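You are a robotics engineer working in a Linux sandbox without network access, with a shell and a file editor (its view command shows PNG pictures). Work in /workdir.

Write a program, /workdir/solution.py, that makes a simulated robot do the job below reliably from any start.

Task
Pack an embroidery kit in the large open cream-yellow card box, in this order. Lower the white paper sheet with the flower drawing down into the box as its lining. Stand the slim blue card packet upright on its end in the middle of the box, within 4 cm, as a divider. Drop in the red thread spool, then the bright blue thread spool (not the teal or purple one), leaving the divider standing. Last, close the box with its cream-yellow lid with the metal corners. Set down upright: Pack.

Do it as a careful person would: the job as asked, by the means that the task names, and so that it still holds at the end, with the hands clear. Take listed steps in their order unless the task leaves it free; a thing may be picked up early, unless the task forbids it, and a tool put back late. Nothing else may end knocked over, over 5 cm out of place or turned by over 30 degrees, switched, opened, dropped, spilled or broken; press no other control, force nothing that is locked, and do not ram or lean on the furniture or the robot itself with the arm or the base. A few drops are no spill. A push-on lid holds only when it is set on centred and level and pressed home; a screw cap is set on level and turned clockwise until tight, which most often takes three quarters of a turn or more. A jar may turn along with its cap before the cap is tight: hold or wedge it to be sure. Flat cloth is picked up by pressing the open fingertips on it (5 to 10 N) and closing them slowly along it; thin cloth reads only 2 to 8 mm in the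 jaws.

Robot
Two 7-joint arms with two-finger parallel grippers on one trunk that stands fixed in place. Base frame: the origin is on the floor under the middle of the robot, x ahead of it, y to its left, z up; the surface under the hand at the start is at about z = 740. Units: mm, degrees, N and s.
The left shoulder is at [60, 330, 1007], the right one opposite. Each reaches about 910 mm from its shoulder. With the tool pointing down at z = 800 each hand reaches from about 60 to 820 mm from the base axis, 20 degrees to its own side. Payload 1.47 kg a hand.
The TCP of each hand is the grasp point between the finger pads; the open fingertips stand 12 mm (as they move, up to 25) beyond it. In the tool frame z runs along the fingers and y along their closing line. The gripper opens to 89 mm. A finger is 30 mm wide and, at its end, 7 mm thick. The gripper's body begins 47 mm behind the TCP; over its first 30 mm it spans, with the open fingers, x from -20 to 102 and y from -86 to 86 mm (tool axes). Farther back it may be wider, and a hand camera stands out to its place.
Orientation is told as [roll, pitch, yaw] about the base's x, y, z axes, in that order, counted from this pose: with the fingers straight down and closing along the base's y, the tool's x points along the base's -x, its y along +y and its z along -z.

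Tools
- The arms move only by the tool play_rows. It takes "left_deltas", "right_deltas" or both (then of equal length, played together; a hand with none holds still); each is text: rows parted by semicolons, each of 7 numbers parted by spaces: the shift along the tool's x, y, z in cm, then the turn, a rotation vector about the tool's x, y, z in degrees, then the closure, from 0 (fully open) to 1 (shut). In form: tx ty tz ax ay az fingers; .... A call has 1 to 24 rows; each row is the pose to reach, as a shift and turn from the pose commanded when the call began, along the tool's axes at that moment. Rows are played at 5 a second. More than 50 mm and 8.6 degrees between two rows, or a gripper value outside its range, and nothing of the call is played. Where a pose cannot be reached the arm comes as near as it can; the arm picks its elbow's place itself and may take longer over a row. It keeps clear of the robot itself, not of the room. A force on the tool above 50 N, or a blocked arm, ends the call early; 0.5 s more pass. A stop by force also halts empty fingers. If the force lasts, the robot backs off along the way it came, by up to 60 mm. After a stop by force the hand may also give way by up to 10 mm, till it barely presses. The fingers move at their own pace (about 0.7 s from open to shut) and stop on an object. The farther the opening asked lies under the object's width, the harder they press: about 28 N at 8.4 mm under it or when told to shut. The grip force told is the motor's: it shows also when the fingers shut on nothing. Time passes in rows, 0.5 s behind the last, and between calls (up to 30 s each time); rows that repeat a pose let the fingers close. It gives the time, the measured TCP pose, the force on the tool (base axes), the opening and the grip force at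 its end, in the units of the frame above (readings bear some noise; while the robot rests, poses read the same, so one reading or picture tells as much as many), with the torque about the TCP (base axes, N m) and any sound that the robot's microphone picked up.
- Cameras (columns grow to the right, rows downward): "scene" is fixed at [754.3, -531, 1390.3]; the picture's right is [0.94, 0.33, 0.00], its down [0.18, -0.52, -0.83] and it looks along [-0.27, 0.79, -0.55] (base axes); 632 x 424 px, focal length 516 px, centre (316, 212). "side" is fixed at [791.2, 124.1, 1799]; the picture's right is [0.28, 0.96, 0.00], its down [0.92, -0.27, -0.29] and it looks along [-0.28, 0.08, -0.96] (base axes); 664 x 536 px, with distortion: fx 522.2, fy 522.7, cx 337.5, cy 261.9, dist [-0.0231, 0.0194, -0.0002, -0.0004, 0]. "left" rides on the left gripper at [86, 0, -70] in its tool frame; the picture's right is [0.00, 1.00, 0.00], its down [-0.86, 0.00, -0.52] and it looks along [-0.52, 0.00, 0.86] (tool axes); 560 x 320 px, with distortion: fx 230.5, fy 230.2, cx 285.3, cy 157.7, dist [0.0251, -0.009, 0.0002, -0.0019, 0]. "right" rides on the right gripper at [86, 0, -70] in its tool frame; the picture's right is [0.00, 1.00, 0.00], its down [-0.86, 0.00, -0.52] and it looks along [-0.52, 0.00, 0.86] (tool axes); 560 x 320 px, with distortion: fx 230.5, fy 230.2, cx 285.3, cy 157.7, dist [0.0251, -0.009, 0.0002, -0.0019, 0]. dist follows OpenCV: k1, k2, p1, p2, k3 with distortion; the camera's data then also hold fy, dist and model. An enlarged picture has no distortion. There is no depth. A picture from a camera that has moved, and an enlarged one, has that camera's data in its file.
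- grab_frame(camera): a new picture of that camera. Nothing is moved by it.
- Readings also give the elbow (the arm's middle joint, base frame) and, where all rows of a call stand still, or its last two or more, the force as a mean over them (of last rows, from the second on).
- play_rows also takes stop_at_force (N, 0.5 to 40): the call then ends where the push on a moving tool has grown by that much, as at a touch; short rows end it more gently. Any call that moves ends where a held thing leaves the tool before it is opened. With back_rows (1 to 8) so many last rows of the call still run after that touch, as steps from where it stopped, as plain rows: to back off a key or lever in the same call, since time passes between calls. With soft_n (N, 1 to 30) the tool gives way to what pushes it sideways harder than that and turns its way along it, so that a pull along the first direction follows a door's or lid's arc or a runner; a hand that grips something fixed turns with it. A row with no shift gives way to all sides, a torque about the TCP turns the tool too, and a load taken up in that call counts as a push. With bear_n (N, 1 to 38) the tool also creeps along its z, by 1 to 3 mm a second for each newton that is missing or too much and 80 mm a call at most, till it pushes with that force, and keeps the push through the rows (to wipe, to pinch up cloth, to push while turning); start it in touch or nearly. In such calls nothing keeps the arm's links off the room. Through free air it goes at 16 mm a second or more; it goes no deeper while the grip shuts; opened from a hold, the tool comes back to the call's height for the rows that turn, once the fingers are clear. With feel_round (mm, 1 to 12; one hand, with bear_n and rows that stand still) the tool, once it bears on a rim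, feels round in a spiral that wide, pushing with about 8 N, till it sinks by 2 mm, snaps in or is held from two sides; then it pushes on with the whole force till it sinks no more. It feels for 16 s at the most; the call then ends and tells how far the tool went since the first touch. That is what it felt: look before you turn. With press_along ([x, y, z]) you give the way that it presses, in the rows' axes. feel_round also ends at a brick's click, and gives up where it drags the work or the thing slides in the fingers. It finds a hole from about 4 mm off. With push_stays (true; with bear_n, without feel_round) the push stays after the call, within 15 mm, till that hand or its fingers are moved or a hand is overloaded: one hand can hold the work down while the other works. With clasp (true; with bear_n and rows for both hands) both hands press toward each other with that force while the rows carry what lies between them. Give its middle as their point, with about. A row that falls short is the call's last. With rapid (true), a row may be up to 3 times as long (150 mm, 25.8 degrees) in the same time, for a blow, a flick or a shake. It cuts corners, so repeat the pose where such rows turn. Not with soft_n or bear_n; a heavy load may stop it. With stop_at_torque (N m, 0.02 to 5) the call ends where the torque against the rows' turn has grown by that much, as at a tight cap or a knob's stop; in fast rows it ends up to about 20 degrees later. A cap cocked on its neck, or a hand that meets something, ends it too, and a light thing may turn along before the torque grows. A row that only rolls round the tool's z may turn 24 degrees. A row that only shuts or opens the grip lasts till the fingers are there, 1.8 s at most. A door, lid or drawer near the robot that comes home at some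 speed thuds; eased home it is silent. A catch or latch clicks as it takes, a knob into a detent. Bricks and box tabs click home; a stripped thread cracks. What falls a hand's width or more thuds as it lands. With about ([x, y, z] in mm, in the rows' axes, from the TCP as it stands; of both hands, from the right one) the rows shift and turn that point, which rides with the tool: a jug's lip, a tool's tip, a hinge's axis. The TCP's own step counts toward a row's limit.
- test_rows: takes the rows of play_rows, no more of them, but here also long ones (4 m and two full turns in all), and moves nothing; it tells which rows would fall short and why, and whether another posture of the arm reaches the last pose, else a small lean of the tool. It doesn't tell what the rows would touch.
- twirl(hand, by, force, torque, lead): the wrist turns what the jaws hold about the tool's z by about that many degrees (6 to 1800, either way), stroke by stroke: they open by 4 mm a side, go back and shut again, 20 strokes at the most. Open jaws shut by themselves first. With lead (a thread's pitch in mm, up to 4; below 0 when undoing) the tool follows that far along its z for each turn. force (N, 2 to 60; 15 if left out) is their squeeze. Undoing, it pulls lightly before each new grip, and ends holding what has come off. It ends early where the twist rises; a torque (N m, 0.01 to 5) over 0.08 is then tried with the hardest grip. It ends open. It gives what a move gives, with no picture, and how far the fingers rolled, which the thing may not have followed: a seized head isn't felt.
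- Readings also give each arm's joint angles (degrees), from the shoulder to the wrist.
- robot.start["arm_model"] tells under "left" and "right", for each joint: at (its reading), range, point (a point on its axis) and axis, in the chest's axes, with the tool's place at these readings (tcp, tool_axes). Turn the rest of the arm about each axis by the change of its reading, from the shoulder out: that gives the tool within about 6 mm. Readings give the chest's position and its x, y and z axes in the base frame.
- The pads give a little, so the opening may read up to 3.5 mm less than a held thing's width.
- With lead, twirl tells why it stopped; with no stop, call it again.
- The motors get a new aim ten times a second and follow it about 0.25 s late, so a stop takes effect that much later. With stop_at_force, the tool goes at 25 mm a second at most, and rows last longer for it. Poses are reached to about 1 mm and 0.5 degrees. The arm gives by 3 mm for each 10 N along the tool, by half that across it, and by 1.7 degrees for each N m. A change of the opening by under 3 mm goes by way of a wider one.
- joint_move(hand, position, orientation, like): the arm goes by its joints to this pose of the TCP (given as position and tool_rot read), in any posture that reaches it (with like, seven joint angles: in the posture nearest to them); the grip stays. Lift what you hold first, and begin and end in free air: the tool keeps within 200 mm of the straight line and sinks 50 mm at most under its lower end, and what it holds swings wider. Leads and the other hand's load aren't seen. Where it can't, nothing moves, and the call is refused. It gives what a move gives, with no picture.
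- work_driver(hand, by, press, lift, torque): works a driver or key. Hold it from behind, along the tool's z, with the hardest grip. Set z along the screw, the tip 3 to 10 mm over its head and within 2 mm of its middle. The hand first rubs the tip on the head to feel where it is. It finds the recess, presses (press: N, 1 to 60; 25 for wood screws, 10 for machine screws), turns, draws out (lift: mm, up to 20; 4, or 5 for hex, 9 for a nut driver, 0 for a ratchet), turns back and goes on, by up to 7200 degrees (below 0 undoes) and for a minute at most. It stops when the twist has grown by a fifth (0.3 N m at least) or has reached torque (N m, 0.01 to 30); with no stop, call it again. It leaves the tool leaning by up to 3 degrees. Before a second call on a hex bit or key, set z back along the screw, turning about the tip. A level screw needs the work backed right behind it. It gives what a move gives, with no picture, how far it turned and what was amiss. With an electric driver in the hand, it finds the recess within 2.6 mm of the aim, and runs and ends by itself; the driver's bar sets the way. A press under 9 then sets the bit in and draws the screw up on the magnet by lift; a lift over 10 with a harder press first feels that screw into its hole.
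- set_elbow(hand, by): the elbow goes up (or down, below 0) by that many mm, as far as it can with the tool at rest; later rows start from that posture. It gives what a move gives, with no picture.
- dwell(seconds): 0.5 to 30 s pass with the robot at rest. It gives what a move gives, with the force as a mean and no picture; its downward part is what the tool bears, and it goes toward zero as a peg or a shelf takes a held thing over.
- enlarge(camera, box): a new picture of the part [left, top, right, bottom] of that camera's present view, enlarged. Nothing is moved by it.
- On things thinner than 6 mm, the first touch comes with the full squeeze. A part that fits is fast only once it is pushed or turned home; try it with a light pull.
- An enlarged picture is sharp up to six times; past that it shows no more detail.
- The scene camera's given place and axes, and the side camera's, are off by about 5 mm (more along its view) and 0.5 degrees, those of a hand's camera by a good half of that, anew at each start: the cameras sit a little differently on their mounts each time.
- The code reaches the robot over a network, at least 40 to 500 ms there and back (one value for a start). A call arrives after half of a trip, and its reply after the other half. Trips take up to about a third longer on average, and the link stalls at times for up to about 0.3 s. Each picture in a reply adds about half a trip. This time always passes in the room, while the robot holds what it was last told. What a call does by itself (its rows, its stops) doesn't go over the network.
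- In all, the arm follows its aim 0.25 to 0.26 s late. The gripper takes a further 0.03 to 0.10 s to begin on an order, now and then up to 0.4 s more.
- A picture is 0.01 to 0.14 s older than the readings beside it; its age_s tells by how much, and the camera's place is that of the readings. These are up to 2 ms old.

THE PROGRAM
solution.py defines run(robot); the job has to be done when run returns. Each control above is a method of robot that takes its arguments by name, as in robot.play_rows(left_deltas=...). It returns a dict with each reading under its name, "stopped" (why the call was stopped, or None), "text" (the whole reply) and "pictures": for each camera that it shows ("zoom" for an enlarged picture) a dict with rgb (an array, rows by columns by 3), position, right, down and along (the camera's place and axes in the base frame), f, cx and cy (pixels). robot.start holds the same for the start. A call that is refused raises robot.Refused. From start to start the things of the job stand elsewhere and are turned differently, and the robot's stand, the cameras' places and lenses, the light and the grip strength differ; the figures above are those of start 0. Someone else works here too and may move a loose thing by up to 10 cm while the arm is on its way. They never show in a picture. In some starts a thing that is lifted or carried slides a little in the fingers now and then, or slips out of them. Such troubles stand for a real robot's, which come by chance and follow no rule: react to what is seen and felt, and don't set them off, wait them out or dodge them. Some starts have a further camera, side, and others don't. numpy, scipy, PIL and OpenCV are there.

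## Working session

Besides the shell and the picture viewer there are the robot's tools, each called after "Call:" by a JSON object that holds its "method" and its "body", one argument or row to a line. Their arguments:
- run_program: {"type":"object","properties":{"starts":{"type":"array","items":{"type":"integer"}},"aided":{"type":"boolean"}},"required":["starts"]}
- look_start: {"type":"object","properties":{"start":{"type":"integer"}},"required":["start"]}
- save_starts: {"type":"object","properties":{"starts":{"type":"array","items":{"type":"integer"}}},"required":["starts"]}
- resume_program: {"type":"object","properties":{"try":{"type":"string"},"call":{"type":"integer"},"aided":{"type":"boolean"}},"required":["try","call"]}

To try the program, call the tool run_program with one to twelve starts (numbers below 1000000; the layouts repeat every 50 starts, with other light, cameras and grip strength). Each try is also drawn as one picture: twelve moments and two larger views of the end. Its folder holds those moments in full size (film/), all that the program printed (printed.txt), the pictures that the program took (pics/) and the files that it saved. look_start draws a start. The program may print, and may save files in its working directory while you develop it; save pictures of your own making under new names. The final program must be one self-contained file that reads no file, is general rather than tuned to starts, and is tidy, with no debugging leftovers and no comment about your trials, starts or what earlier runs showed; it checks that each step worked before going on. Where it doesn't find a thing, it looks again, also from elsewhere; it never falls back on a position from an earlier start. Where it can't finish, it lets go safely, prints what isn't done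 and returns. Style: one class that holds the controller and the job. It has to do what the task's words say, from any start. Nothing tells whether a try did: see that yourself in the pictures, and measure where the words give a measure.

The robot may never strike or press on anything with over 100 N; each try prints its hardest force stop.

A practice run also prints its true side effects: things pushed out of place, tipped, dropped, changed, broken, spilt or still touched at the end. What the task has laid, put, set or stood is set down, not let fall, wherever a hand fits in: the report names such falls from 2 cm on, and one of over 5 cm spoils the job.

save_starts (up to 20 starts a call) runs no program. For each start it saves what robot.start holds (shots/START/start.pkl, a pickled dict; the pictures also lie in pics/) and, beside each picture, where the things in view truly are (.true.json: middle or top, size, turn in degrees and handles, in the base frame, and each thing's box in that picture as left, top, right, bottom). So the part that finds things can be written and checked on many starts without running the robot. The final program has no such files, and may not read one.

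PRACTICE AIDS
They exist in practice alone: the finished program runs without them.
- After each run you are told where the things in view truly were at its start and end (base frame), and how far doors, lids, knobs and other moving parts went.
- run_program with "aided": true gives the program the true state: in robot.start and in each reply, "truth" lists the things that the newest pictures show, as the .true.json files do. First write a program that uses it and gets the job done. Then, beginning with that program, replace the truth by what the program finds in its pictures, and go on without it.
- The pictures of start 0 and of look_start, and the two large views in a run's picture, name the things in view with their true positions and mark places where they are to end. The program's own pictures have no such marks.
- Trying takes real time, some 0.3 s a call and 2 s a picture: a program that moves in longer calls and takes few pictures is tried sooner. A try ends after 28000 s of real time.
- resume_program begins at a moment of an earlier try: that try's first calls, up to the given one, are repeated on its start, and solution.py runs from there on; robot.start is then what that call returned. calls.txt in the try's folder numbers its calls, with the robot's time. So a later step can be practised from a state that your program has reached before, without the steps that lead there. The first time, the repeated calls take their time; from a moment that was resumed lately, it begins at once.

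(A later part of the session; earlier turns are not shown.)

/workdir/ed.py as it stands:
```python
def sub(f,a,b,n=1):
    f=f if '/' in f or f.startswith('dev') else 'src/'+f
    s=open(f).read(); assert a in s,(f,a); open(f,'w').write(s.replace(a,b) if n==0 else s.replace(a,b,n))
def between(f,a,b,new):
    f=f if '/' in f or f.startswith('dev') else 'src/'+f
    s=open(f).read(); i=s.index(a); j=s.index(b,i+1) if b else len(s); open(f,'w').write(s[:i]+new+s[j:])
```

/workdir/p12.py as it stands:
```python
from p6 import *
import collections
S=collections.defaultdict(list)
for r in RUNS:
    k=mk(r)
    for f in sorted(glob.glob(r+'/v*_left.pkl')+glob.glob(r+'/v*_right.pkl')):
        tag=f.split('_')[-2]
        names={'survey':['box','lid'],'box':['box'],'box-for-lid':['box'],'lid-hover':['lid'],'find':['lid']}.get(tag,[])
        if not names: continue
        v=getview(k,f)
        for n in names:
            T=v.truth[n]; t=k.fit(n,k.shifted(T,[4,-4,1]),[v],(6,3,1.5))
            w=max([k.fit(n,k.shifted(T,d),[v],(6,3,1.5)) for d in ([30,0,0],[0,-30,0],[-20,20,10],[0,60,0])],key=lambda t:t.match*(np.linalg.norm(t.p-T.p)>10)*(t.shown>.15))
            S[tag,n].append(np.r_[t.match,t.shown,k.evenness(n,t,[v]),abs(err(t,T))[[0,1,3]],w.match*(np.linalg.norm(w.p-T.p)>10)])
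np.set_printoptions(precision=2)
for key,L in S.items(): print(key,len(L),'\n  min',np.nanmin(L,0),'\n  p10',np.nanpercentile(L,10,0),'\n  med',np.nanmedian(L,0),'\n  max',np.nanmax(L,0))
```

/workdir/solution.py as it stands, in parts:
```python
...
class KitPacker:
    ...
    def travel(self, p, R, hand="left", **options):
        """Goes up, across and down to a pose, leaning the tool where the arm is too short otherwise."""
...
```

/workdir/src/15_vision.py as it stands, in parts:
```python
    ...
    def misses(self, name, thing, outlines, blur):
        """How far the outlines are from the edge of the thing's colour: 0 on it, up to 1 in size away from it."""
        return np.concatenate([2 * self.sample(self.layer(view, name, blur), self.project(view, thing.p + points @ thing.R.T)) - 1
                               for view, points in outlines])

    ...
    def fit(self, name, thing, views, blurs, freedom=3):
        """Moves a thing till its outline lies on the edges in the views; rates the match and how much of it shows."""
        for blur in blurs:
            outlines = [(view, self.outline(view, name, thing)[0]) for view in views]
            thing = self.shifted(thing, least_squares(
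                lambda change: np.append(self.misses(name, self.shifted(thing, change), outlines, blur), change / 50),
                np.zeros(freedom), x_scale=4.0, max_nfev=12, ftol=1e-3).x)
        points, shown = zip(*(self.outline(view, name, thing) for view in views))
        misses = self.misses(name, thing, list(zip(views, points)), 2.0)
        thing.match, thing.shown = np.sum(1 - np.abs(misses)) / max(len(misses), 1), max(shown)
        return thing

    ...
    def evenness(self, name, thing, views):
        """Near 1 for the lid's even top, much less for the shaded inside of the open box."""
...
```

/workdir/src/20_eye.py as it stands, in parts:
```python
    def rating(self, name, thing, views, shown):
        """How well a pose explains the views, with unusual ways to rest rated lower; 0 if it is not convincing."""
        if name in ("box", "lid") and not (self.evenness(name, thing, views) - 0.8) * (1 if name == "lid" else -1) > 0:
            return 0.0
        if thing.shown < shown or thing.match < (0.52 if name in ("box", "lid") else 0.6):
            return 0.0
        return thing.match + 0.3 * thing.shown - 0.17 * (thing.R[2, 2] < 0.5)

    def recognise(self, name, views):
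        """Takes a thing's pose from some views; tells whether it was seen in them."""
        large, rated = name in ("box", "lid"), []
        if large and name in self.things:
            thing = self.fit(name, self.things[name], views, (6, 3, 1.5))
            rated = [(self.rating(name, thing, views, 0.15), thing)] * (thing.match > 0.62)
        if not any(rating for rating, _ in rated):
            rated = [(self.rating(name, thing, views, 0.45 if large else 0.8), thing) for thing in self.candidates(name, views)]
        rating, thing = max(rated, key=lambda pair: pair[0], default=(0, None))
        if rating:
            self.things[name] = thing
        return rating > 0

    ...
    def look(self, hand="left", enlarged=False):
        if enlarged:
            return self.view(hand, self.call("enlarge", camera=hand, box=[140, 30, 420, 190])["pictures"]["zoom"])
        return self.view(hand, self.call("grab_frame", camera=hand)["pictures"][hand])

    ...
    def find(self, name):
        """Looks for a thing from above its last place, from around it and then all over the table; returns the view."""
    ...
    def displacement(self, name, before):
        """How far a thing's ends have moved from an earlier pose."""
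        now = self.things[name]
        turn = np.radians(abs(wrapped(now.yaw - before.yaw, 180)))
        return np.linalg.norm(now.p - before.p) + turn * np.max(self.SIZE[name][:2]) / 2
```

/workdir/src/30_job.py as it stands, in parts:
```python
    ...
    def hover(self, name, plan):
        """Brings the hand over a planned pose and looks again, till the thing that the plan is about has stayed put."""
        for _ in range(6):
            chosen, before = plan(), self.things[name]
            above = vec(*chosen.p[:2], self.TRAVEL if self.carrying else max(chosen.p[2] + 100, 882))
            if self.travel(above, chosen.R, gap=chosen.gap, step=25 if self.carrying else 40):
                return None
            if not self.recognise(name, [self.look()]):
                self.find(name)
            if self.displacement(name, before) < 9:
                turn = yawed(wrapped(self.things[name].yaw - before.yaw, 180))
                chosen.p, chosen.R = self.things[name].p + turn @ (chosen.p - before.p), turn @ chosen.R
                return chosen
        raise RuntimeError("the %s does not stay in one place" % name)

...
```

```bash
cd /workdir && python3 - <<'E'
from ed import *
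between('15_vision.py','        misses = self.misses(name, thing, list(zip(views, points)), 2.0)','        return thing','''        hits = 1 - np.abs(self.misses(name, thing, list(zip(views, points)), 2.0))
        sides = np.abs(np.vstack(points)[:, :2] / self.SIZE[name][:2]).argmax(axis=1)
        groups = [hits[sides == 0], hits[sides == 1]] if name in ("box", "lid") else [hits]
        thing.match, thing.shown = min(group.sum() / max(len(group), 8) for group in groups), max(shown)
''')
between('20_eye.py','        if name in ("box", "lid") and not (self.evenness','        return thing.match + 0.3','''        large = name in ("box", "lid")
        if thing.shown < shown or thing.match < (0.48 if large else 0.6):
            return 0.0
        if large and thing.shown > 0.4 and (self.evenness(name, thing, views) > 0.7) != (name == "lid"):
            return 0.0
''')
sub('20_eye.py','(thing.match > 0.62)','(thing.match > 0.58)')
sub('30_job.py','''            if not self.recognise(name, [self.look()]):
                self.find(name)
''','''            if not self.recognise(name, [self.look()]):
                self.find(name)
                if self.displacement(name, before) < 9:
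                    self.travel(above, chosen.R, step=25)
''')
E
python3 p12.py | grep -v p10 | sed -n 9,30p; cat src/*.py dev_log.py > solution.py; python3 -c "import solution"
```

```text
('box', 'box') 64 
  min [0.   0.12 0.44 0.03 0.01 0.01 0.  ] 
  med [0.62 0.48 0.54 0.62 0.78 0.2  0.14] 
  max [ 0.89  0.81  0.8  19.38 15.78  1.01  0.35]
('box-for-lid', 'box') 30 
  min [0.74 0.56 0.41 0.06 0.01 0.01 0.  ] 
  med [0.81 0.85 0.48 0.26 0.16 0.17 0.15] 
  max [0.89 0.98 0.54 1.58 1.25 0.65 0.35]
('lid-hover', 'lid') 60 
  min [0.   0.21 0.77 0.   0.01 0.01 0.  ] 
  med [0.74 0.28 0.91 0.43 0.24 0.1  0.  ] 
  max [0.89 0.38 0.94 2.05 3.33 0.56 0.28]
('find', 'lid') 14 
  min [0.57 0.67 0.81 0.07 0.12 0.01 0.  ] 
  med [0.78 0.7  0.87 0.7  0.66 0.15 0.03] 
  max [0.87 0.73 0.91 2.54 1.76 0.9  0.18]
```

Call:
{"method": "run_program", "body": {
  "starts": [2,14,30],
  "aided": true
}}

```text
start 2: the program ran to its end; ended at 77 s after 27 calls; force stops 0; side effects: pattern sheet is still touched; picture: runs/018_start2/film.png
truly, at the start (base frame, mm): pattern sheet middle [480.0, 200.0, 740.0]; cream storage box middle [741.0, 58.0, 802.0], turned -1.0 degrees; bead pack middle [493.0, 566.0, 795.0], turned 110.0 degrees; cream storage box top [741.0, 58.0, 744.0], turned -1.0 degrees; thread spool middle [450.0, 350.0, 755.0], turned -105.0 degrees; thread spool middle [450.0, 430.0, 755.0], turned -105.0 degrees; cream storage box lid middle [430.0, -100.0, 835.0], turned 0.0 degrees; archive box lid middle [430.0, -100.0, 806.0], turned 0.0 degrees; archive box middle [430.0, -100.0, 778.0], turned 0.0 degrees
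truly, at the end (base frame, mm): pattern sheet middle [741.0, 79.0, 964.0]; cream storage box middle [741.0, 58.0, 802.0], turned -1.0 degrees; bead pack middle [493.0, 566.0, 795.0], turned 110.0 degrees; cream storage box top [741.0, 58.0, 744.0], turned -1.0 degrees; thread spool middle [450.0, 350.0, 755.0], turned -105.0 degrees; thread spool middle [450.0, 430.0, 755.0], turned -105.0 degrees; cream storage box lid middle [430.0, -100.0, 835.0], turned 0.0 degrees; teal iron dial middle [996.0, 2.0, 830.0], turned to 0.0 degrees (shut 0.0, open 270.0); teal iron middle [996.0, 2.0, 824.0], turned 82.0 degrees; thread spool middle [970.0, 200.0, 768.0], turned -90.0 degrees; bobbin middle [925.0, 255.0, 746.0], turned -90.0 degrees; teal iron rest middle [995.0, 0.0, 746.0], turned -90.0 degrees; bobbin middle [915.0, 300.0, 746.0], turned -90.0 degrees; thread spool middle [990.0, 255.0, 768.0], turned -90.0 degrees; archive box lid middle [430.0, -100.0, 806.0], turned 0.0 degrees; thread spool middle [975.0, 310.0, 768.0], turned -90.0 degrees
truly, parts that move: teal iron dial turns from 0 (shut) to 270 (open) degrees: 0 at the start, 0 to 0 on the way, 0 at the end
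CRASH TypeError("can't multiply sequence by non-int of type 'numpy.bool'")
end t 76.1 calls 27

start 14: the program ran to its end; ended at 66 s after 32 calls; force stops 0; side effects: pattern sheet is still touched; picture: runs/018_start14/film.png
truly, at the start (base frame, mm): pattern sheet middle [430.0, 250.0, 740.0]; cream storage box middle [725.0, 139.0, 802.0], turned 2.0 degrees; bead pack middle [542.0, 355.0, 795.0], turned -104.0 degrees; cream storage box top [725.0, 139.0, 744.0], turned 2.0 degrees; thread spool middle [400.0, 400.0, 755.0], turned -105.0 degrees; thread spool middle [400.0, 480.0, 755.0], turned -105.0 degrees; cream storage box lid middle [380.0, -50.0, 835.0], turned 0.0 degrees; archive box lid middle [380.0, -50.0, 806.0], turned 0.0 degrees; archive box middle [380.0, -50.0, 778.0], turned 0.0 degrees
truly, at the end (base frame, mm): pattern sheet middle [717.0, 138.0, 959.0]; cream storage box middle [725.0, 139.0, 802.0], turned 2.0 degrees; bead pack middle [542.0, 355.0, 795.0], turned -104.0 degrees; cream storage box top [725.0, 139.0, 744.0], turned 2.0 degrees; thread spool middle [400.0, 400.0, 755.0], turned -105.0 degrees; thread spool middle [400.0, 480.0, 755.0], turned -105.0 degrees; cream storage box lid middle [380.0, -50.0, 835.0], turned 0.0 degrees; teal iron dial middle [946.0, 52.0, 830.0], turned to 0.0 degrees (shut 0.0, open 270.0); teal iron middle [946.0, 52.0, 824.0], turned 82.0 degrees; thread spool middle [920.0, 250.0, 768.0], turned -90.0 degrees; bobbin middle [875.0, 305.0, 746.0], turned -90.0 degrees; teal iron rest middle [945.0, 50.0, 746.0], turned -90.0 degrees; bobbin middle [865.0, 350.0, 746.0], turned -90.0 degrees; thread spool middle [940.0, 305.0, 768.0], turned -90.0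 degrees; thread spool middle [925.0, 360.0, 768.0], turned -90.0 degrees; thread spool middle [995.0, 280.0, 768.0], turned -90.0 degrees
truly, parts that move: teal iron dial turns from 0 (shut) to 270 (open) degrees: 0 at the start, 0 to 0 on the way, 0 at the end
CRASH TypeError("can't multiply sequence by non-int of type 'numpy.bool'")
end t 65.6 calls 32

start 30: the program ran to its end; ended at 88 s after 39 calls; force stops 0; side effects: pattern sheet is still touched; picture: runs/018_start30/film.png
truly, at the start (base frame, mm): pattern sheet middle [430.0, 200.0, 740.0]; cream storage box middle [690.0, 120.0, 802.0], turned 0.0 degrees; bead pack middle [545.0, 195.0, 795.0], turned 89.0 degrees; cream storage box top [690.0, 120.0, 744.0], turned 0.0 degrees; thread spool middle [400.0, 350.0, 755.0], turned -105.0 degrees; thread spool middle [400.0, 430.0, 755.0], turned -105.0 degrees; cream storage box lid middle [380.0, -100.0, 835.0], turned 0.0 degrees; archive box lid middle [380.0, -100.0, 806.0], turned 0.0 degrees; archive box middle [380.0, -100.0, 778.0], turned 0.0 degrees
truly, at the end (base frame, mm): pattern sheet middle [681.0, 120.0, 964.0]; cream storage box middle [690.0, 120.0, 802.0], turned 0.0 degrees; bead pack middle [545.0, 195.0, 795.0], turned 89.0 degrees; cream storage box top [690.0, 120.0, 744.0], turned 0.0 degrees; thread spool middle [400.0, 350.0, 755.0], turned -105.0 degrees; thread spool middle [400.0, 430.0, 755.0], turned -105.0 degrees; cream storage box lid middle [380.0, -100.0, 835.0], turned 0.0 degrees; teal iron dial middle [946.0, 2.0, 830.0], turned to 0.0 degrees (shut 0.0, open 270.0); thread spool middle [920.0, 200.0, 768.0], turned -90.0 degrees; bobbin middle [875.0, 255.0,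 746.0], turned -90.0 degrees; teal iron middle [946.0, 2.0, 824.0], turned 82.0 degrees; bobbin middle [865.0, 300.0, 746.0], turned -90.0 degrees; thread spool middle [940.0, 255.0, 768.0], turned -90.0 degrees; teal iron rest middle [945.0, 0.0, 746.0], turned -90.0 degrees; thread spool middle [925.0, 310.0, 768.0], turned -90.0 degrees; embroidery hoop middle [773.0, 402.0, 744.0], turned 40.0 degrees
truly, parts that move: teal iron dial turns from 0 (shut) to 270 (open) degrees: 0 at the start, 0 to 0 on the way, 0 at the end
CRASH TypeError("can't multiply sequence by non-int of type 'numpy.bool'")
end t 87.1 calls 39
```

```bash
cd /workdir; wc -l src/*.py dev_log.py; cat src/00_head.py src/10_arm.py
```

```text
   92 src/00_head.py
  195 src/10_arm.py
  227 src/15_vision.py
   76 src/20_eye.py
  217 src/30_job.py
  165 src/40_lid.py
   64 src/50_run.py
   82 dev_log.py
 1118 total
"""Packs an embroidery kit: lining sheet, divider, red spool, blue spool, lid.

Lengths are in mm, angles in degrees, forces in N, all in the base frame.
A pose is a position and a rotation matrix. The left hand places the contents;
both hands clasp the lid between them.
"""
from itertools import product
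from types import SimpleNamespace as Record

import cv2
import numpy as np
from scipy.ndimage import map_coordinates
from scipy.optimize import least_squares, minimize
from scipy.spatial.transform import Rotation

UP = np.array([0.0, 0.0, 1.0])
DOWNWARD = np.diag([1.0, -1.0, -1.0])


def vec(*values):
    return np.array(values, float)


def unit(v):
    return v / max(np.linalg.norm(v), 1e-9)


def turned(rotation_vector):
    return Rotation.from_rotvec(rotation_vector, degrees=True).as_matrix()


def yawed(angle):
    c, s = np.cos(np.radians(angle)), np.sin(np.radians(angle))
    return np.array([[c, -s, 0.0], [s, c, 0.0], [0.0, 0.0, 1.0]])


def azimuth(v):
    return np.degrees(np.arctan2(v[1], v[0]))


def wrapped(angle, period=360):
    return (angle + period / 2) % period - period / 2


def excess(value, limit, scale):
    """A cost that is zero up to the limit and grows with the square beyond it."""
    return (max(value - limit, 0.0) / scale) ** 2


class KitPacker:
    """The controller and the job."""

    HANDS = ("left", "right")
    TABLE = 740.0
    FLOOR = 744.0
    RIM = 864.0
    WALL = 3.0
    TRAVEL = 990.0
    OPEN = 89.0
    REACH = 628.0
    SQUEEZE = 22.0
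    CLASP_GAP = 64.0
    SPOOLS = ("red spool", "blue spool")
    CONTENTS = ("sheet", "packet") + SPOOLS
    SIZE = {
        "box": vec(230, 299, 124),
        "lid": vec(238, 307, 32),
        "sheet": vec(105, 148, 1),
        "packet": vec(44, 20, 110),
        "red spool": vec(56, 30, 30),
        "blue spool": vec(56, 30, 30),
    }
    MOUNT_PLAY = vec(3, 3, 3, 0.3, 0.3, 0.3)
    THREAD = {"red spool": (22.5, 14.0), "blue spool": (21.5, 11.3)}
    # Hue, its tolerance, and the least saturation.
    COLOUR = {"packet": (181, 31, 0.21), "red spool": (4, 10, 0.36), "blue spool": (223, 11, 0.25)}

    def __init__(self, robot):
        self.robot = robot
        self.state = dict(robot.start)
        self.gap = {hand: self.OPEN for hand in self.HANDS}
        chest = np.array(robot.start["chest position"], float)
        self.shoulder = {hand: chest + robot.start["arm_model"][hand]["point"][0] for hand in self.HANDS}
        self.white = {hand: (0, np.ones(3)) for hand in self.HANDS}
        self.mount = {hand: np.zeros(6) for hand in self.HANDS}
        self.things = {}
        self.sightings = []
        self.spare_place = None
        self.carrying = None
        self.clasp = None
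        self.done = set()

    # ------------------------------------------------------------------ the arms

    def call(self, control, **arguments):
        reply = getattr(self.robot, control)(**arguments)
        self.state.update(reply)
        return reply

    def pose(self, hand):
        turn = Rotation.from_euler("xyz", self.state[hand + "_tool_rot"], degrees=True).as_matrix()
        return np.array(self.state[hand + "_position"], float), turn @ yawed(180) @ DOWNWARD

    def force(self, hand):
        return np.array(self.state[hand + "_ft_force"], float)

    @staticmethod
    def tool(heading, pitch=0.0):
        """Fingers down, the camera's side facing the heading, the fingers pitched toward that side."""
        return yawed(heading) @ DOWNWARD @ turned([0, pitch, 0])

    @staticmethod
    def lean_and_heading(R):
        """Splits a tool rotation into its lean from the vertical (a rotation vector) and its heading."""
        axis = np.cross(-UP, R[:, 2])
        lean = unit(axis) * np.degrees(np.arctan2(np.linalg.norm(axis), -R[2, 2]))
        return lean, azimuth(turned(-lean) @ R[:, 0])

    def posture(self, hand, p, R):
        """Shoulder-to-wrist distance, wrist roll and wrist bend at a pose, with the elbow up."""
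        upper, fore, kink = 297.7, 351.2, np.radians(12.75)
        z = R[:, 2]
        flange = p - 247 * z - self.shoulder[hand]
        forearm = unit(flange)
        for _ in range(4):
            offset = unit(forearm - (forearm @ z) * z)
            wrist = flange - 76 * offset
            distance = np.linalg.norm(wrist)
            line = wrist / distance
            dip = kink + np.arccos(np.clip((fore**2 + distance**2 - upper**2) / (2 * fore * distance), -1, 1))
            forearm = line * np.cos(dip) + unit(line[2] * line - UP) * np.sin(dip)
        return distance, azimuth(offset @ R), np.degrees(np.arccos(np.clip(forearm @ z, -1, 1)))

    def strain(self, hand, p, R):
        """A cost that grows as a pose nears the arm's limits."""
        distance, roll, bend = self.posture(hand, p, R)
        return (excess(distance, 600, 10) + excess(distance, 636, 1) + excess(-distance, -260, 15)
                + excess(abs(roll), 135, 10) + excess(abs(roll), 166, 1) + excess(-bend, -22, 5))

    def within_reach(self, hand, p, R):
        """The rotation, leaned away from the shoulder as far as it takes to reach the position."""
        axis = unit(np.cross(p - self.shoulder[hand], UP))
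        for lean in range(45):
            leaned = turned(axis * lean) @ R
            if self.posture(hand, p, leaned)[0] <= self.REACH:
                break
        return leaned

    def line(self, hand, p, R, gap, step):
        """Rows from the present pose to another one, turning the way that the wrist's range allows."""
        p0, R0 = self.pose(hand)
        lean0, heading0 = self.lean_and_heading(R0)
        lean, heading = self.lean_and_heading(R)
        turn = wrapped(heading - heading0)
        if abs(turn) > 5 or np.linalg.norm((p - p0)[:2]) > 50:
            roll = self.state[hand + "_joint angles"][6] * (1 if hand == "left" else -1)
            roll += turn - wrapped(azimuth(p - self.shoulder[hand]) - azimuth(p0 - self.shoulder[hand]))
            turn += 360 * round((self.posture(hand, p, R)[1] - roll) / 360)
        count = max(np.linalg.norm(p - p0) / step, np.hypot(turn, np.linalg.norm(lean - lean0)) / 7.5, 1)
        return [(p0 + (p - p0) * k, turned(lean0 + (lean - lean0) * k) @ self.tool(heading0 + turn * k), gap)
                for k in np.linspace(0, 1, int(np.ceil(count)) + 1)[1:]]

    def play(self, rows, pivot=None, **options):
        """Plays (position, rotation, opening) rows for each hand given; tells why the call stopped.

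        With a pivot, the positions are those of that point, which rides with both hands.
        """
        if pivot is not None:
            p, R = self.pose("right")
            options["about"] = [float(value) for value in (pivot - p) @ R]
        for hand, poses in rows.items():
            p0, R0 = self.pose(hand)
            p0 = p0 if pivot is None else pivot
            options[hand + "_deltas"] = ";".join(
                " ".join("%.4f" % value for value in (
                    *((p - p0) @ R0 / 10), *Rotation.from_matrix(R0.T @ R).as_rotvec(degrees=True),
                    1 - gap / self.OPEN))
                for p, R, gap in poses)
            self.gap[hand] = poses[-1][2]
        return self.call("play_rows", **options)["stopped"]

    def move(self, goals, gap=None, step=40.0, **options):
        """Moves the hands straight to their (position, rotation) goals; tells why they stopped short."""
        for _ in range(6):
            rows = {hand: self.line(hand, p, R, self.gap[hand] if gap is None else gap, step)
                    for hand, (p, R) in goals.items()}
            count = max(map(len, rows.values()))
            stopped = self.play({hand: (poses + poses[-1:] * count)[:min(count, 24)]
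                                 for hand, poses in rows.items()}, **options)
            if stopped:
                return stopped
            if count <= 24 and all(np.linalg.norm(self.pose(hand)[0] - goals[hand][0]) < 6 for hand in goals):
                return None
        raise RuntimeError("an arm cannot reach where it has to go")

    def go(self, p, R=None, hand="left", **options):
        return self.move({hand: (p, self.pose(hand)[1] if R is None else R)}, **options)

    def grip(self, gap, rows=1, hand="left"):
        """Brings the fingers to an opening in so many rows, with the hand at rest."""
        p, R = self.pose(hand)
        self.play({hand: [(p, R, g) for g in np.linspace(self.gap[hand], gap, rows + 1)[1:]] + [(p, R, gap)]})

    def rise(self, height, hand="left", **options):
        p, R = self.pose(hand)
        if p[2] < height - 5:
            p[2] = height
            return self.go(p, self.within_reach(hand, p, R), hand, **options)
        return None

    def travel(self, p, R, hand="left", **options):
        """Goes up, across and down to a pose, leaning the tool where the arm is too short otherwise."""
        here = self.pose(hand)[0]
        stopped = None
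        if np.linalg.norm((p - here)[:2]) > 30 or (self.pose(hand)[1].T @ R).trace() < 2.8:
            stopped = self.rise(self.TRAVEL, hand, **options)
            if p[2] < self.TRAVEL and not stopped:
                above = vec(p[0], p[1], self.TRAVEL)
                stopped = self.go(above, self.within_reach(hand, above, R), hand, **options)
        return stopped or self.go(p, self.within_reach(hand, p, R), hand, **options)

    def park(self, hand):
        side = 1 if hand == "left" else -1
        self.travel(vec(430, 440 * side, 1120), self.tool(15 * side, 15), hand, gap=self.OPEN)

    # ------------------------------------------------------------------ room for the hand

    @staticmethod
    def fingertip(gap):
        """How far the fingertips stand beyond the TCP at an opening."""
        return np.interp(gap, [20, 36, 45, 54, 62, 70, 80, 89], [25, 24.4, 23.5, 22.3, 20.8, 18.8, 15.8, 12.2])

    def hand_blocks(self, gap):
        """The gripper, its camera and the wrist as blocks of points in the tool frame, the fingers first."""
        tip, knuckle = self.fingertip(gap), gap / 2 + 14
        elbow, low = np.interp(gap, [0, 45, 89], [54, 73, 87]), np.interp(gap, [0, 45, 89], [-32, -40, -50])
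        blocks = [(-15, 15, gap / 2, knuckle, -25, tip), (-15, 15, knuckle, (knuckle + elbow) / 2, low, low + 15),
                  (-15, 15, elbow - 1, elbow, low - 40, low), (-38, 38, 0, 53, -150, -47), (-57, -33, 0, 17, -123, -83),
                  (76, 110, 0, 14, -98, -63), (38, 80, 0, 8, -120, -88)]
        return [vec(1, side, 1) * list(product(*(np.linspace(a, b, 2 + int((b - a) / spacing))
                                                 for a, b, spacing in zip(block[::2], block[1::2], (14, 14, 30)))))
                for block in blocks for side in (1, -1)]

    def hand_points(self, gap):
        return np.vstack(self.hand_blocks(gap))

    def prisms(self, without=(), hollow=False):
        """The known things as upright prisms (middle, turn, half sizes, top); the box solid or as walls."""
        prisms = []
        for name, thing in self.things.items():
            if name in without or name == "sheet":
                continue
            turn = yawed(thing.yaw)
            half = np.abs(turn.T @ thing.R) @ self.SIZE[name] / 2
            if name == "box" and hollow:
                for axis, sign in product((0, 1), (-1, 1)):
                    middle = thing.p + turn[:, axis] * sign * (half[axis] - self.WALL + 200)
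                    prisms.append((middle, turn, vec(200, 200), self.RIM))
            else:
                prisms.append((thing.p, turn, half[:2] + (vec(12, 0) if name == "lid" else 0), thing.p[2] + half[2]))
        return prisms

    @staticmethod
    def clearance(points, prisms):
        """The least distance from points to prisms; below zero where they overlap."""
        least = 99.0
        for middle, turn, half, top in prisms:
            beyond = np.column_stack([np.abs((points - middle) @ turn[:, :2]) - half, points[:, 2] - top])
            distance = np.linalg.norm(np.maximum(beyond, 0), axis=1) + np.minimum(beyond.max(axis=1), 0)
            least = min(least, distance.min())
        return least

    def choose(self, options, prisms, what):
        """The cheapest of some left-hand poses, counting their own cost, strain and the room for their points."""
        best, least = None, 150.0
        for option in sorted(options, key=lambda option: option.cost):
            if option.cost >= least:
                break
            cost = option.cost + self.strain("left", option.p, option.R)
            if cost < least:
                room = self.clearance(option.p + option.points @ option.R.T, prisms)
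                cost += excess(-room, -16, 3) + excess(-room, -6, 0.6)
                if cost < least:
                    best, least = Record(**{**vars(option), "cost": cost, "room": room}), cost
        if best is None:
            raise RuntimeError("the hand has no room to " + what)
        return best
```

```bash
cd /workdir; cat src/15_vision.py src/20_eye.py
```

```text
    # ------------------------------------------------------------------ pictures

    def view(self, camera, picture):
        """A picture freed of distortion and colour cast, with its camera and the pixels that the hand leaves free."""
        lens = np.array([[picture["f"], 0, picture["cx"]], [0, picture.get("fy", picture["f"]), picture["cy"]], [0, 0, 1]])
        rgb = np.asarray(picture["rgb"], np.float32)
        image = cv2.undistort(np.dstack([rgb, np.ones_like(rgb[..., 0])]), lens, vec(*picture.get("dist", [0] * 5)))
        low, high = rgb.min(axis=2), rgb.max(axis=2)
        neutral = rgb[(low > 130) & (high < 250) & (low > 0.83 * high)]
        if len(neutral) > self.white[camera][0]:
            self.white[camera] = (len(neutral), np.median(neutral / neutral.mean(axis=1, keepdims=True), axis=0))
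        view = Record(camera=camera, lens=lens, origin=vec(*picture["position"]), layers={},
                      axes=np.column_stack([picture["right"], picture["down"], picture["along"]]),
                      rgb=image[..., :3], free=(image[..., 3] > 0.99).astype(np.uint8))
        p, R = self.pose(camera)
        blocks = self.hand_blocks(self.state[camera + "_opening"])
        load = [np.array(list(product((-55, 55), (-22, 22), (-15, 95))))] if self.carrying else []
        for points in blocks[:2] + [np.vstack(blocks[2:6])] + load:
            cover = cv2.convexHull(np.clip(self.project(view, p + points @ R.T), -3000, 3000).astype(np.int32))
            cv2.fillConvexPoly(view.free, cover, 0)
            cv2.polylines(view.free, [cover], True, 0, int(lens[0, 0] / 12))
        return view

    def camera_pose(self, view):
        """The camera's place and axes, corrected by what is known about its mount."""
        mount = self.mount[view.camera]
        return view.origin + view.axes @ mount[:3], view.axes @ turned(mount[3:])

    def project(self, view, points):
        origin, axes = self.camera_pose(view)
        local = (points - origin) @ axes
        return local[..., :2] / np.maximum(local[..., 2:], 1.0) * view.lens.diagonal()[:2] + view.lens[:2, 2]

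    def unproject(self, view, pixel, height):
        origin, axes = self.camera_pose(view)
        ray = axes @ np.linalg.solve(view.lens, vec(*pixel, 1))
        return origin + ray * (height - origin[2]) / min(ray[2], -0.05)

    @staticmethod
    def sample(layer, pixels):
        return map_coordinates(layer, [pixels[..., 1], pixels[..., 0]], output=float, order=1)

    def colour(self, view, name):
        """Where a picture has a thing's colour (for the sheet, its ink), from 0 to 1."""
        rgb = cv2.GaussianBlur(view.rgb, (0, 0), 0.6)
        rgb = np.where(rgb.max(axis=2, keepdims=True) > 252, rgb, rgb / self.white[view.camera][1]).astype(np.float32)
        hue, saturation, value = cv2.split(cv2.cvtColor(rgb, cv2.COLOR_RGB2HSV))
        if name in self.COLOUR:
            middle, spread, palest = self.COLOUR[name]
            return (np.abs(wrapped(hue - middle)) < spread) & (saturation > palest) & (value > 25)
        if name == "sheet":
            grey, patch = rgb.mean(axis=2), np.ones((7, 7), np.uint8)
            paper = cv2.morphologyEx(grey, cv2.MORPH_CLOSE, patch)
            blank = (paper > 100) & (saturation < 0.2) & (cv2.morphologyEx(paper, cv2.MORPH_GRADIENT, patch) < 25)
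            return np.clip((paper - grey - 4) / 8, 0, 1) * cv2.erode(blank.astype(np.uint8), patch)
        red, green, blue = cv2.split(rgb)
        return (green - blue - 0.7 * (red - green) > 0.09 * green) & (red > green - 4) & (saturation < 0.68) & (value > 70)

    def layer(self, view, name, blur=0.0):
        """A thing's colour in the free part of a picture, blurred."""
        if (name, blur) not in view.layers:
            free = view.free.astype(np.float32)
            view.layers[name, blur] = (self.colour(view, name) * free).astype(np.float32) if not blur else (
                cv2.GaussianBlur(self.layer(view, name), (0, 0), blur) / np.maximum(cv2.GaussianBlur(free, (0, 0), blur), 0.05))
        return view.layers[name, blur]

    # ------------------------------------------------------------------ things in pictures

    def rim(self, name, thing, eye):
        """The corners of the outline of a thing's coloured part as seen from above, in its own frame."""
        if name in self.SPOOLS:
            end, radius = self.THREAD[name]
            angles = np.radians(azimuth(((eye - thing.p) @ thing.R)[1:]) + np.linspace(-86, 86, 9))
            arc = np.column_stack([0 * angles + end, radius * np.cos(angles), radius * np.sin(angles)])
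            return np.vstack([arc, arc[::-1] * vec(-1, 1, 1)])
        corners = np.array(list(product((-0.5, 0.5), repeat=3))) * self.SIZE[name]
        rays = thing.p + corners @ thing.R.T - eye
        flat = rays[:, :2] / np.minimum(rays[:, 2:], -1.0)
        return corners[cv2.convexHull(flat.astype(np.float32), returnPoints=False).ravel()]

    def rests(self, name):
        """The ways in which a thing can rest: the height of its middle and its rotation."""
        if name == "lid":
            return [(self.TABLE + height, np.eye(3)) for height in (95, 111, 16)]
        turns = {"box": [(0, 0, 0)], "packet": [(0, 0, 0), (90, 0, 0), (0, 90, 0)]}.get(name, [(0, 0, 0), (0, 90, 0)])
        return [(self.TABLE + np.abs(turned(turn)[2]) @ self.SIZE[name] / 2, turned(turn)) for turn in turns]

    def outline(self, view, name, thing):
        """The visible points of a thing's outline in its own frame, and what part of the whole outline they are."""
        ring = self.rim(name, thing, view.origin)
        ring = np.vstack([ring, ring[:1]])
        way = np.append(0, np.cumsum(np.linalg.norm(np.diff(ring, axis=0), axis=1)))
        steps = np.linspace(0, way[-1], 120, endpoint=False)
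        points = np.column_stack([np.interp(steps, way, column) for column in ring.T])
        if name == "box":
            points = points[points[:, 2] > self.SIZE[name][2] / 2 - 1]
        if name == "lid":
            points = points[np.any(np.abs(points[:, :2]) < self.SIZE[name][:2] / 2 - 35, axis=1)]
        pixels = self.project(view, thing.p + points @ thing.R.T)
        visible = (self.sample(view.free, pixels) > 0.99) & np.all((pixels > 3) & (pixels < vec(*view.free.shape[::-1]) - 4), axis=1)
        return points[visible], visible.sum() / len(steps)

    def misses(self, name, thing, outlines, blur):
        """How far the outlines are from the edge of the thing's colour: 0 on it, up to 1 in size away from it."""
        return np.concatenate([2 * self.sample(self.layer(view, name, blur), self.project(view, thing.p + points @ thing.R.T)) - 1
                               for view, points in outlines])

    @staticmethod
    def shifted(thing, change):
        """A thing moved by x, y and yaw, and further by z and two tilts if they are given."""
        x, y, yaw, z, *tilt = np.pad(change, (0, 6 - len(change)))
        return Record(p=thing.p + vec(x, y, z), R=turned([*tilt, 0]) @ yawed(yaw) @ thing.R, yaw=thing.yaw + yaw)

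    def fit(self, name, thing, views, blurs, freedom=3):
        """Moves a thing till its outline lies on the edges in the views; rates the match and how much of it shows."""
        for blur in blurs:
            outlines = [(view, self.outline(view, name, thing)[0]) for view in views]
            thing = self.shifted(thing, least_squares(
                lambda change: np.append(self.misses(name, self.shifted(thing, change), outlines, blur), change / 50),
                np.zeros(freedom), x_scale=4.0, max_nfev=12, ftol=1e-3).x)
        points, shown = zip(*(self.outline(view, name, thing) for view in views))
        hits = 1 - np.abs(self.misses(name, thing, list(zip(views, points)), 2.0))
        sides = np.abs(np.vstack(points)[:, :2] / self.SIZE[name][:2]).argmax(axis=1)
        groups = [hits[sides == 0], hits[sides == 1]] if name in ("box", "lid") else [hits]
        thing.match, thing.shown = min(group.sum() / max(len(group), 8) for group in groups), max(shown)
        return thing

    def calibrate(self, sightings):
        """Fits the cameras' mounts, together with the things seen, to (name, thing, views) sightings."""
        def unpack(values):
            self.mount = dict(zip(self.HANDS, values[:12].reshape(2, 6) * self.MOUNT_PLAY))
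            return [self.shifted(thing, change) for (_, thing, _), change in zip(sightings, values[12:].reshape(-1, 3))]

        values = np.append([self.mount[hand] / self.MOUNT_PLAY for hand in self.HANDS], np.zeros(3 * len(sightings)))
        for blur in (3, 1.5):
            outlines = [[(view, self.outline(view, name, thing)[0]) for view in views]
                        for (name, _, views), thing in zip(sightings, unpack(values))]
            values = least_squares(lambda values: np.concatenate([values[:12], values[12:] / 50] + [
                self.misses(name, thing, outline, blur) for (name, _, _), thing, outline in zip(sightings, unpack(values), outlines)]),
                values, ftol=1e-4, method="lm").x
        return unpack(values)

    def drawings(self, view):
        """Poses of the sheet, from matching the daisy with its leaf and caption to the ink in a view."""
        x, y = np.mgrid[-50:51:2.0, -72:73:2.0].reshape(2, -1)
        points, blossom = np.column_stack([x, y, 0 * x]), vec(9, 15, 0)
        drawing = np.interp(np.linalg.norm(points - blossom, axis=1), [5, 8, 22, 33], [0, 1, 0.8, 0])
        for start, end, width in (((-39.5, 26), (-39.5, 62), 5), ((-16, -21), (-3, -37), 6), ((-20, -14), (-34, -46), 2)):
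            stroke = np.linspace(start, end, 15)
            drawing += np.exp(-(np.hypot(x - stroke[:, :1], y - stroke[:, 1:]).min(axis=0) / width) ** 4)

        def unlikeness(pose):
            pixels = self.project(view, vec(*pose[:2], self.TABLE + 1) + (points - blossom) @ yawed(pose[2]).T)
            free = self.sample(view.free, pixels)
            ink = self.sample(self.layer(view, "sheet", 1.2), pixels)
            ink, expected = ((values - values @ free / (free.sum() + 1)) * free for values in (ink, drawing))
            return -(ink @ expected) / (np.linalg.norm(ink) + 0.5) / np.linalg.norm(drawing - drawing.mean())

        found, density = [], self.layer(view, "sheet", 10) * view.free
        while len(found) < 3 and density.max() > 0.01:
            peak = cv2.minMaxLoc(density)[3]
            cv2.circle(density, peak, 30, 0, -1)
            middle = vec(*self.unproject(view, peak, self.TABLE)[:2], 0)
            start = min((middle + offset for offset in product((-12, 0, 12), (-12, 0, 12), range(0, 360, 15))), key=unlikeness)
            best = minimize(unlikeness, start, method="Nelder-Mead", options=dict(
                initial_simplex=start + 6 * np.eye(4, 3), xatol=0.3, fatol=0.002))
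            R = yawed(best.x[2])
            found.append(Record(p=vec(*best.x[:2], self.TABLE) - R @ blossom, R=R, yaw=best.x[2], match=-best.fun, shown=1.0))
        return found

    def rectangles(self, name, views):
        """The two places where a cream rectangle as large as the box or lid shows best at the height of the rim."""
        cell, half = 8.0, self.SIZE[name][:2, None, None] / 2
        grid = np.stack(np.mgrid[0:1100:cell, -650:950:cell, self.RIM - 6:self.RIM - 5], axis=-1)[:, :, 0]
        seen = plan = 0
        for view in views:
            pixels = self.project(view, grid)
            free = self.sample(view.free, pixels)
            seen, plan = seen + free, plan + free * (self.sample(self.layer(view, name, 1.5), pixels) - 0.5)
        plan, yaws, scores = plan / np.maximum(seen, 1), np.arange(0, 180, 6), []
        for yaw in yaws:
            beyond = (np.abs(np.tensordot(yawed(-yaw)[:2, :2], np.mgrid[-27:28, -27:28] * cell, 1)) - half).max(axis=0)
            inside, around = beyond < 0, (beyond >= 0) & (beyond < 2 * cell)
            scores.append(cv2.filter2D(plan, -1, inside / inside.sum() - around / around.sum(), borderType=cv2.BORDER_CONSTANT))
        best, turn, found = np.max(scores, axis=0), yaws[np.argmax(scores, axis=0)], []
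        for _ in range(2):
            at = np.unravel_index(best.argmax(), best.shape)
            found.append((grid[at][:2], float(turn[at])))
            best[np.linalg.norm(grid - grid[at], axis=2) < 150] = -1
        return found

    def blobs(self, name, view):
        """Poses of a small thing, fitted to each patch of its colour that is about as large as it."""
        layer = cv2.morphologyEx(self.layer(view, name), cv2.MORPH_CLOSE, np.ones((3, 3)))
        count, _, stats, middles = cv2.connectedComponentsWithStats(layer.astype(np.uint8))
        found = []
        for blob, (height, R) in product(range(1, count), self.rests(name)):
            p = self.unproject(view, middles[blob], height)
            area = stats[blob, 4] * ((p - view.origin) @ view.axes[:, 2] / view.lens[0, 0]) ** 2
            if 150 < p[0] < 900 and abs(p[1]) < 780 and 300 < area < 4 * self.SIZE[name][0] * self.SIZE[name][2]:
                p += UP * (self.support(p) - self.TABLE)
                yaws = [0] if name in self.SPOOLS and abs(R[2, 0]) > 0.5 else range(0, 180, 30)
                blurs = (6, 3) if stats[blob, 4] > 700 else (3,)
                tries = [self.fit(name, Record(p=p, R=yawed(yaw) @ R, yaw=yaw), [view], blurs) for yaw in yaws]
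                found.append(self.fit(name, max(tries, key=lambda thing: thing.match), [view], (2, 1.2)))
        return found

    def evenness(self, name, thing, views):
        """Near 1 for the lid's even top, much less for the shaded inside of the open box."""
        points = np.array(list(product(np.linspace(-0.47, 0.47, 21), np.linspace(-0.47, 0.47, 21), [0.5]))) * self.SIZE[name]
        ratios = []
        for view in views:
            pixels = self.project(view, thing.p + points @ thing.R.T)
            cream = pixels[self.sample(self.layer(view, name), pixels) > 0.99]
            if len(cream) > 40:
                blue = self.sample(view.rgb[..., 2], cream)
                ratios.append(np.percentile(blue, 15) / np.percentile(blue, 85))
        return np.median(ratios) if ratios else np.nan

    def candidates(self, name, views):
        if name == "sheet":
            return [thing for view in views for thing in self.drawings(view)]
        if name in ("box", "lid"):
            return [self.fit(name, Record(p=vec(*middle, height), R=yawed(yaw), yaw=yaw), views, (6, 3, 1.5))
                    for middle, yaw in self.rectangles(name, views) for height, _ in self.rests(name)]
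        return [thing for view in views for thing in self.blobs(name, view)]

    def rating(self, name, thing, views, shown):
        """How well a pose explains the views, with unusual ways to rest rated lower; 0 if it is not convincing."""
        large = name in ("box", "lid")
        if thing.shown < shown or thing.match < (0.48 if large else 0.6):
            return 0.0
        if large and thing.shown > 0.4 and (self.evenness(name, thing, views) > 0.7) != (name == "lid"):
            return 0.0
        return thing.match + 0.3 * thing.shown - 0.17 * (thing.R[2, 2] < 0.5)

    def recognise(self, name, views):
        """Takes a thing's pose from some views; tells whether it was seen in them."""
        large, rated = name in ("box", "lid"), []
        if large and name in self.things:
            thing = self.fit(name, self.things[name], views, (6, 3, 1.5))
            rated = [(self.rating(name, thing, views, 0.15), thing)] * (thing.match > 0.58)
        if not any(rating for rating, _ in rated):
            rated = [(self.rating(name, thing, views, 0.45 if large else 0.8), thing) for thing in self.candidates(name, views)]
        rating, thing = max(rated, key=lambda pair: pair[0], default=(0, None))
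        if rating:
            self.things[name] = thing
        return rating > 0

    # ------------------------------------------------------------------ looking

    def view_pose(self, hand, target, distance, slant=0.0, swivel=0.0):
        """A pose whose camera has the target a little above the middle of its picture."""
        heading = azimuth(target - self.shoulder[hand]) + swivel
        for pitch in np.arange(21 + slant, 70, 3):
            R = self.tool(heading, pitch)
            p = target - R @ (vec(86, 0, -70) + distance * vec(-0.358, 0, 0.934))
            if self.posture(hand, p, R)[0] <= self.REACH:
                break
        return p, R

    def look(self, hand="left", enlarged=False):
        if enlarged:
            return self.view(hand, self.call("enlarge", camera=hand, box=[140, 30, 420, 190])["pictures"]["zoom"])
        return self.view(hand, self.call("grab_frame", camera=hand)["pictures"][hand])

    def look_at(self, target, distance, hand="left", slant=0.0, swivel=0.0, enlarged=False):
        self.travel(*self.view_pose(hand, target, distance, slant, swivel), hand)
        return self.look(hand, enlarged)

    def find(self, name):
        """Looks for a thing from above its last place, from around it and then all over the table; returns the view."""
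        places = [(*self.things[name].p[:2], slant, swivel)
                  for slant, swivel in ((0, 0), (18, 55), (18, -55))] if name in self.things else []
        places += [(x, y, 0, 0) for x, ys in ((450, (300, 550)), (650, (550, 300, 50)), (450, (50, -200)),
                                              (330, (200, 500)), (760, (400, 150))) for y in ys]
        height, distance = (self.RIM, 350) if name in ("box", "lid") else (self.TABLE, 340)
        for x, y, slant, swivel in places:
            view = self.look_at(vec(x, y, height), distance, "left", slant, swivel, enlarged=name == "sheet")
            if self.recognise(name, [view]):
                return view
        raise RuntimeError("the %s is not to be seen" % name)

    def survey(self):
        """Finds all the things, and calibrates the left camera on the box and the lid."""
        self.grip(0)
        views = [self.look_at(target, distance) for target, distance in (
            (vec(470, 440, 760), 470), (vec(680, 150, 800), 470), (vec(380, -20, 835), 420))]
        for name in ("box", "lid"):
            seen = views if self.recognise(name, views) else [self.find(name)]
            self.sightings.append((name, self.things[name], seen))
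        self.things["box"], self.things["lid"] = self.calibrate(self.sightings)
        for name in self.CONTENTS:
            if not self.recognise(name, views) or name == "packet":
                self.find(name)
        self.spare_place = self.things["sheet"].p

    def displacement(self, name, before):
        """How far a thing's ends have moved from an earlier pose."""
        now = self.things[name]
        turn = np.radians(abs(wrapped(now.yaw - before.yaw, 180)))
        return np.linalg.norm(now.p - before.p) + turn * np.max(self.SIZE[name][:2]) / 2
```

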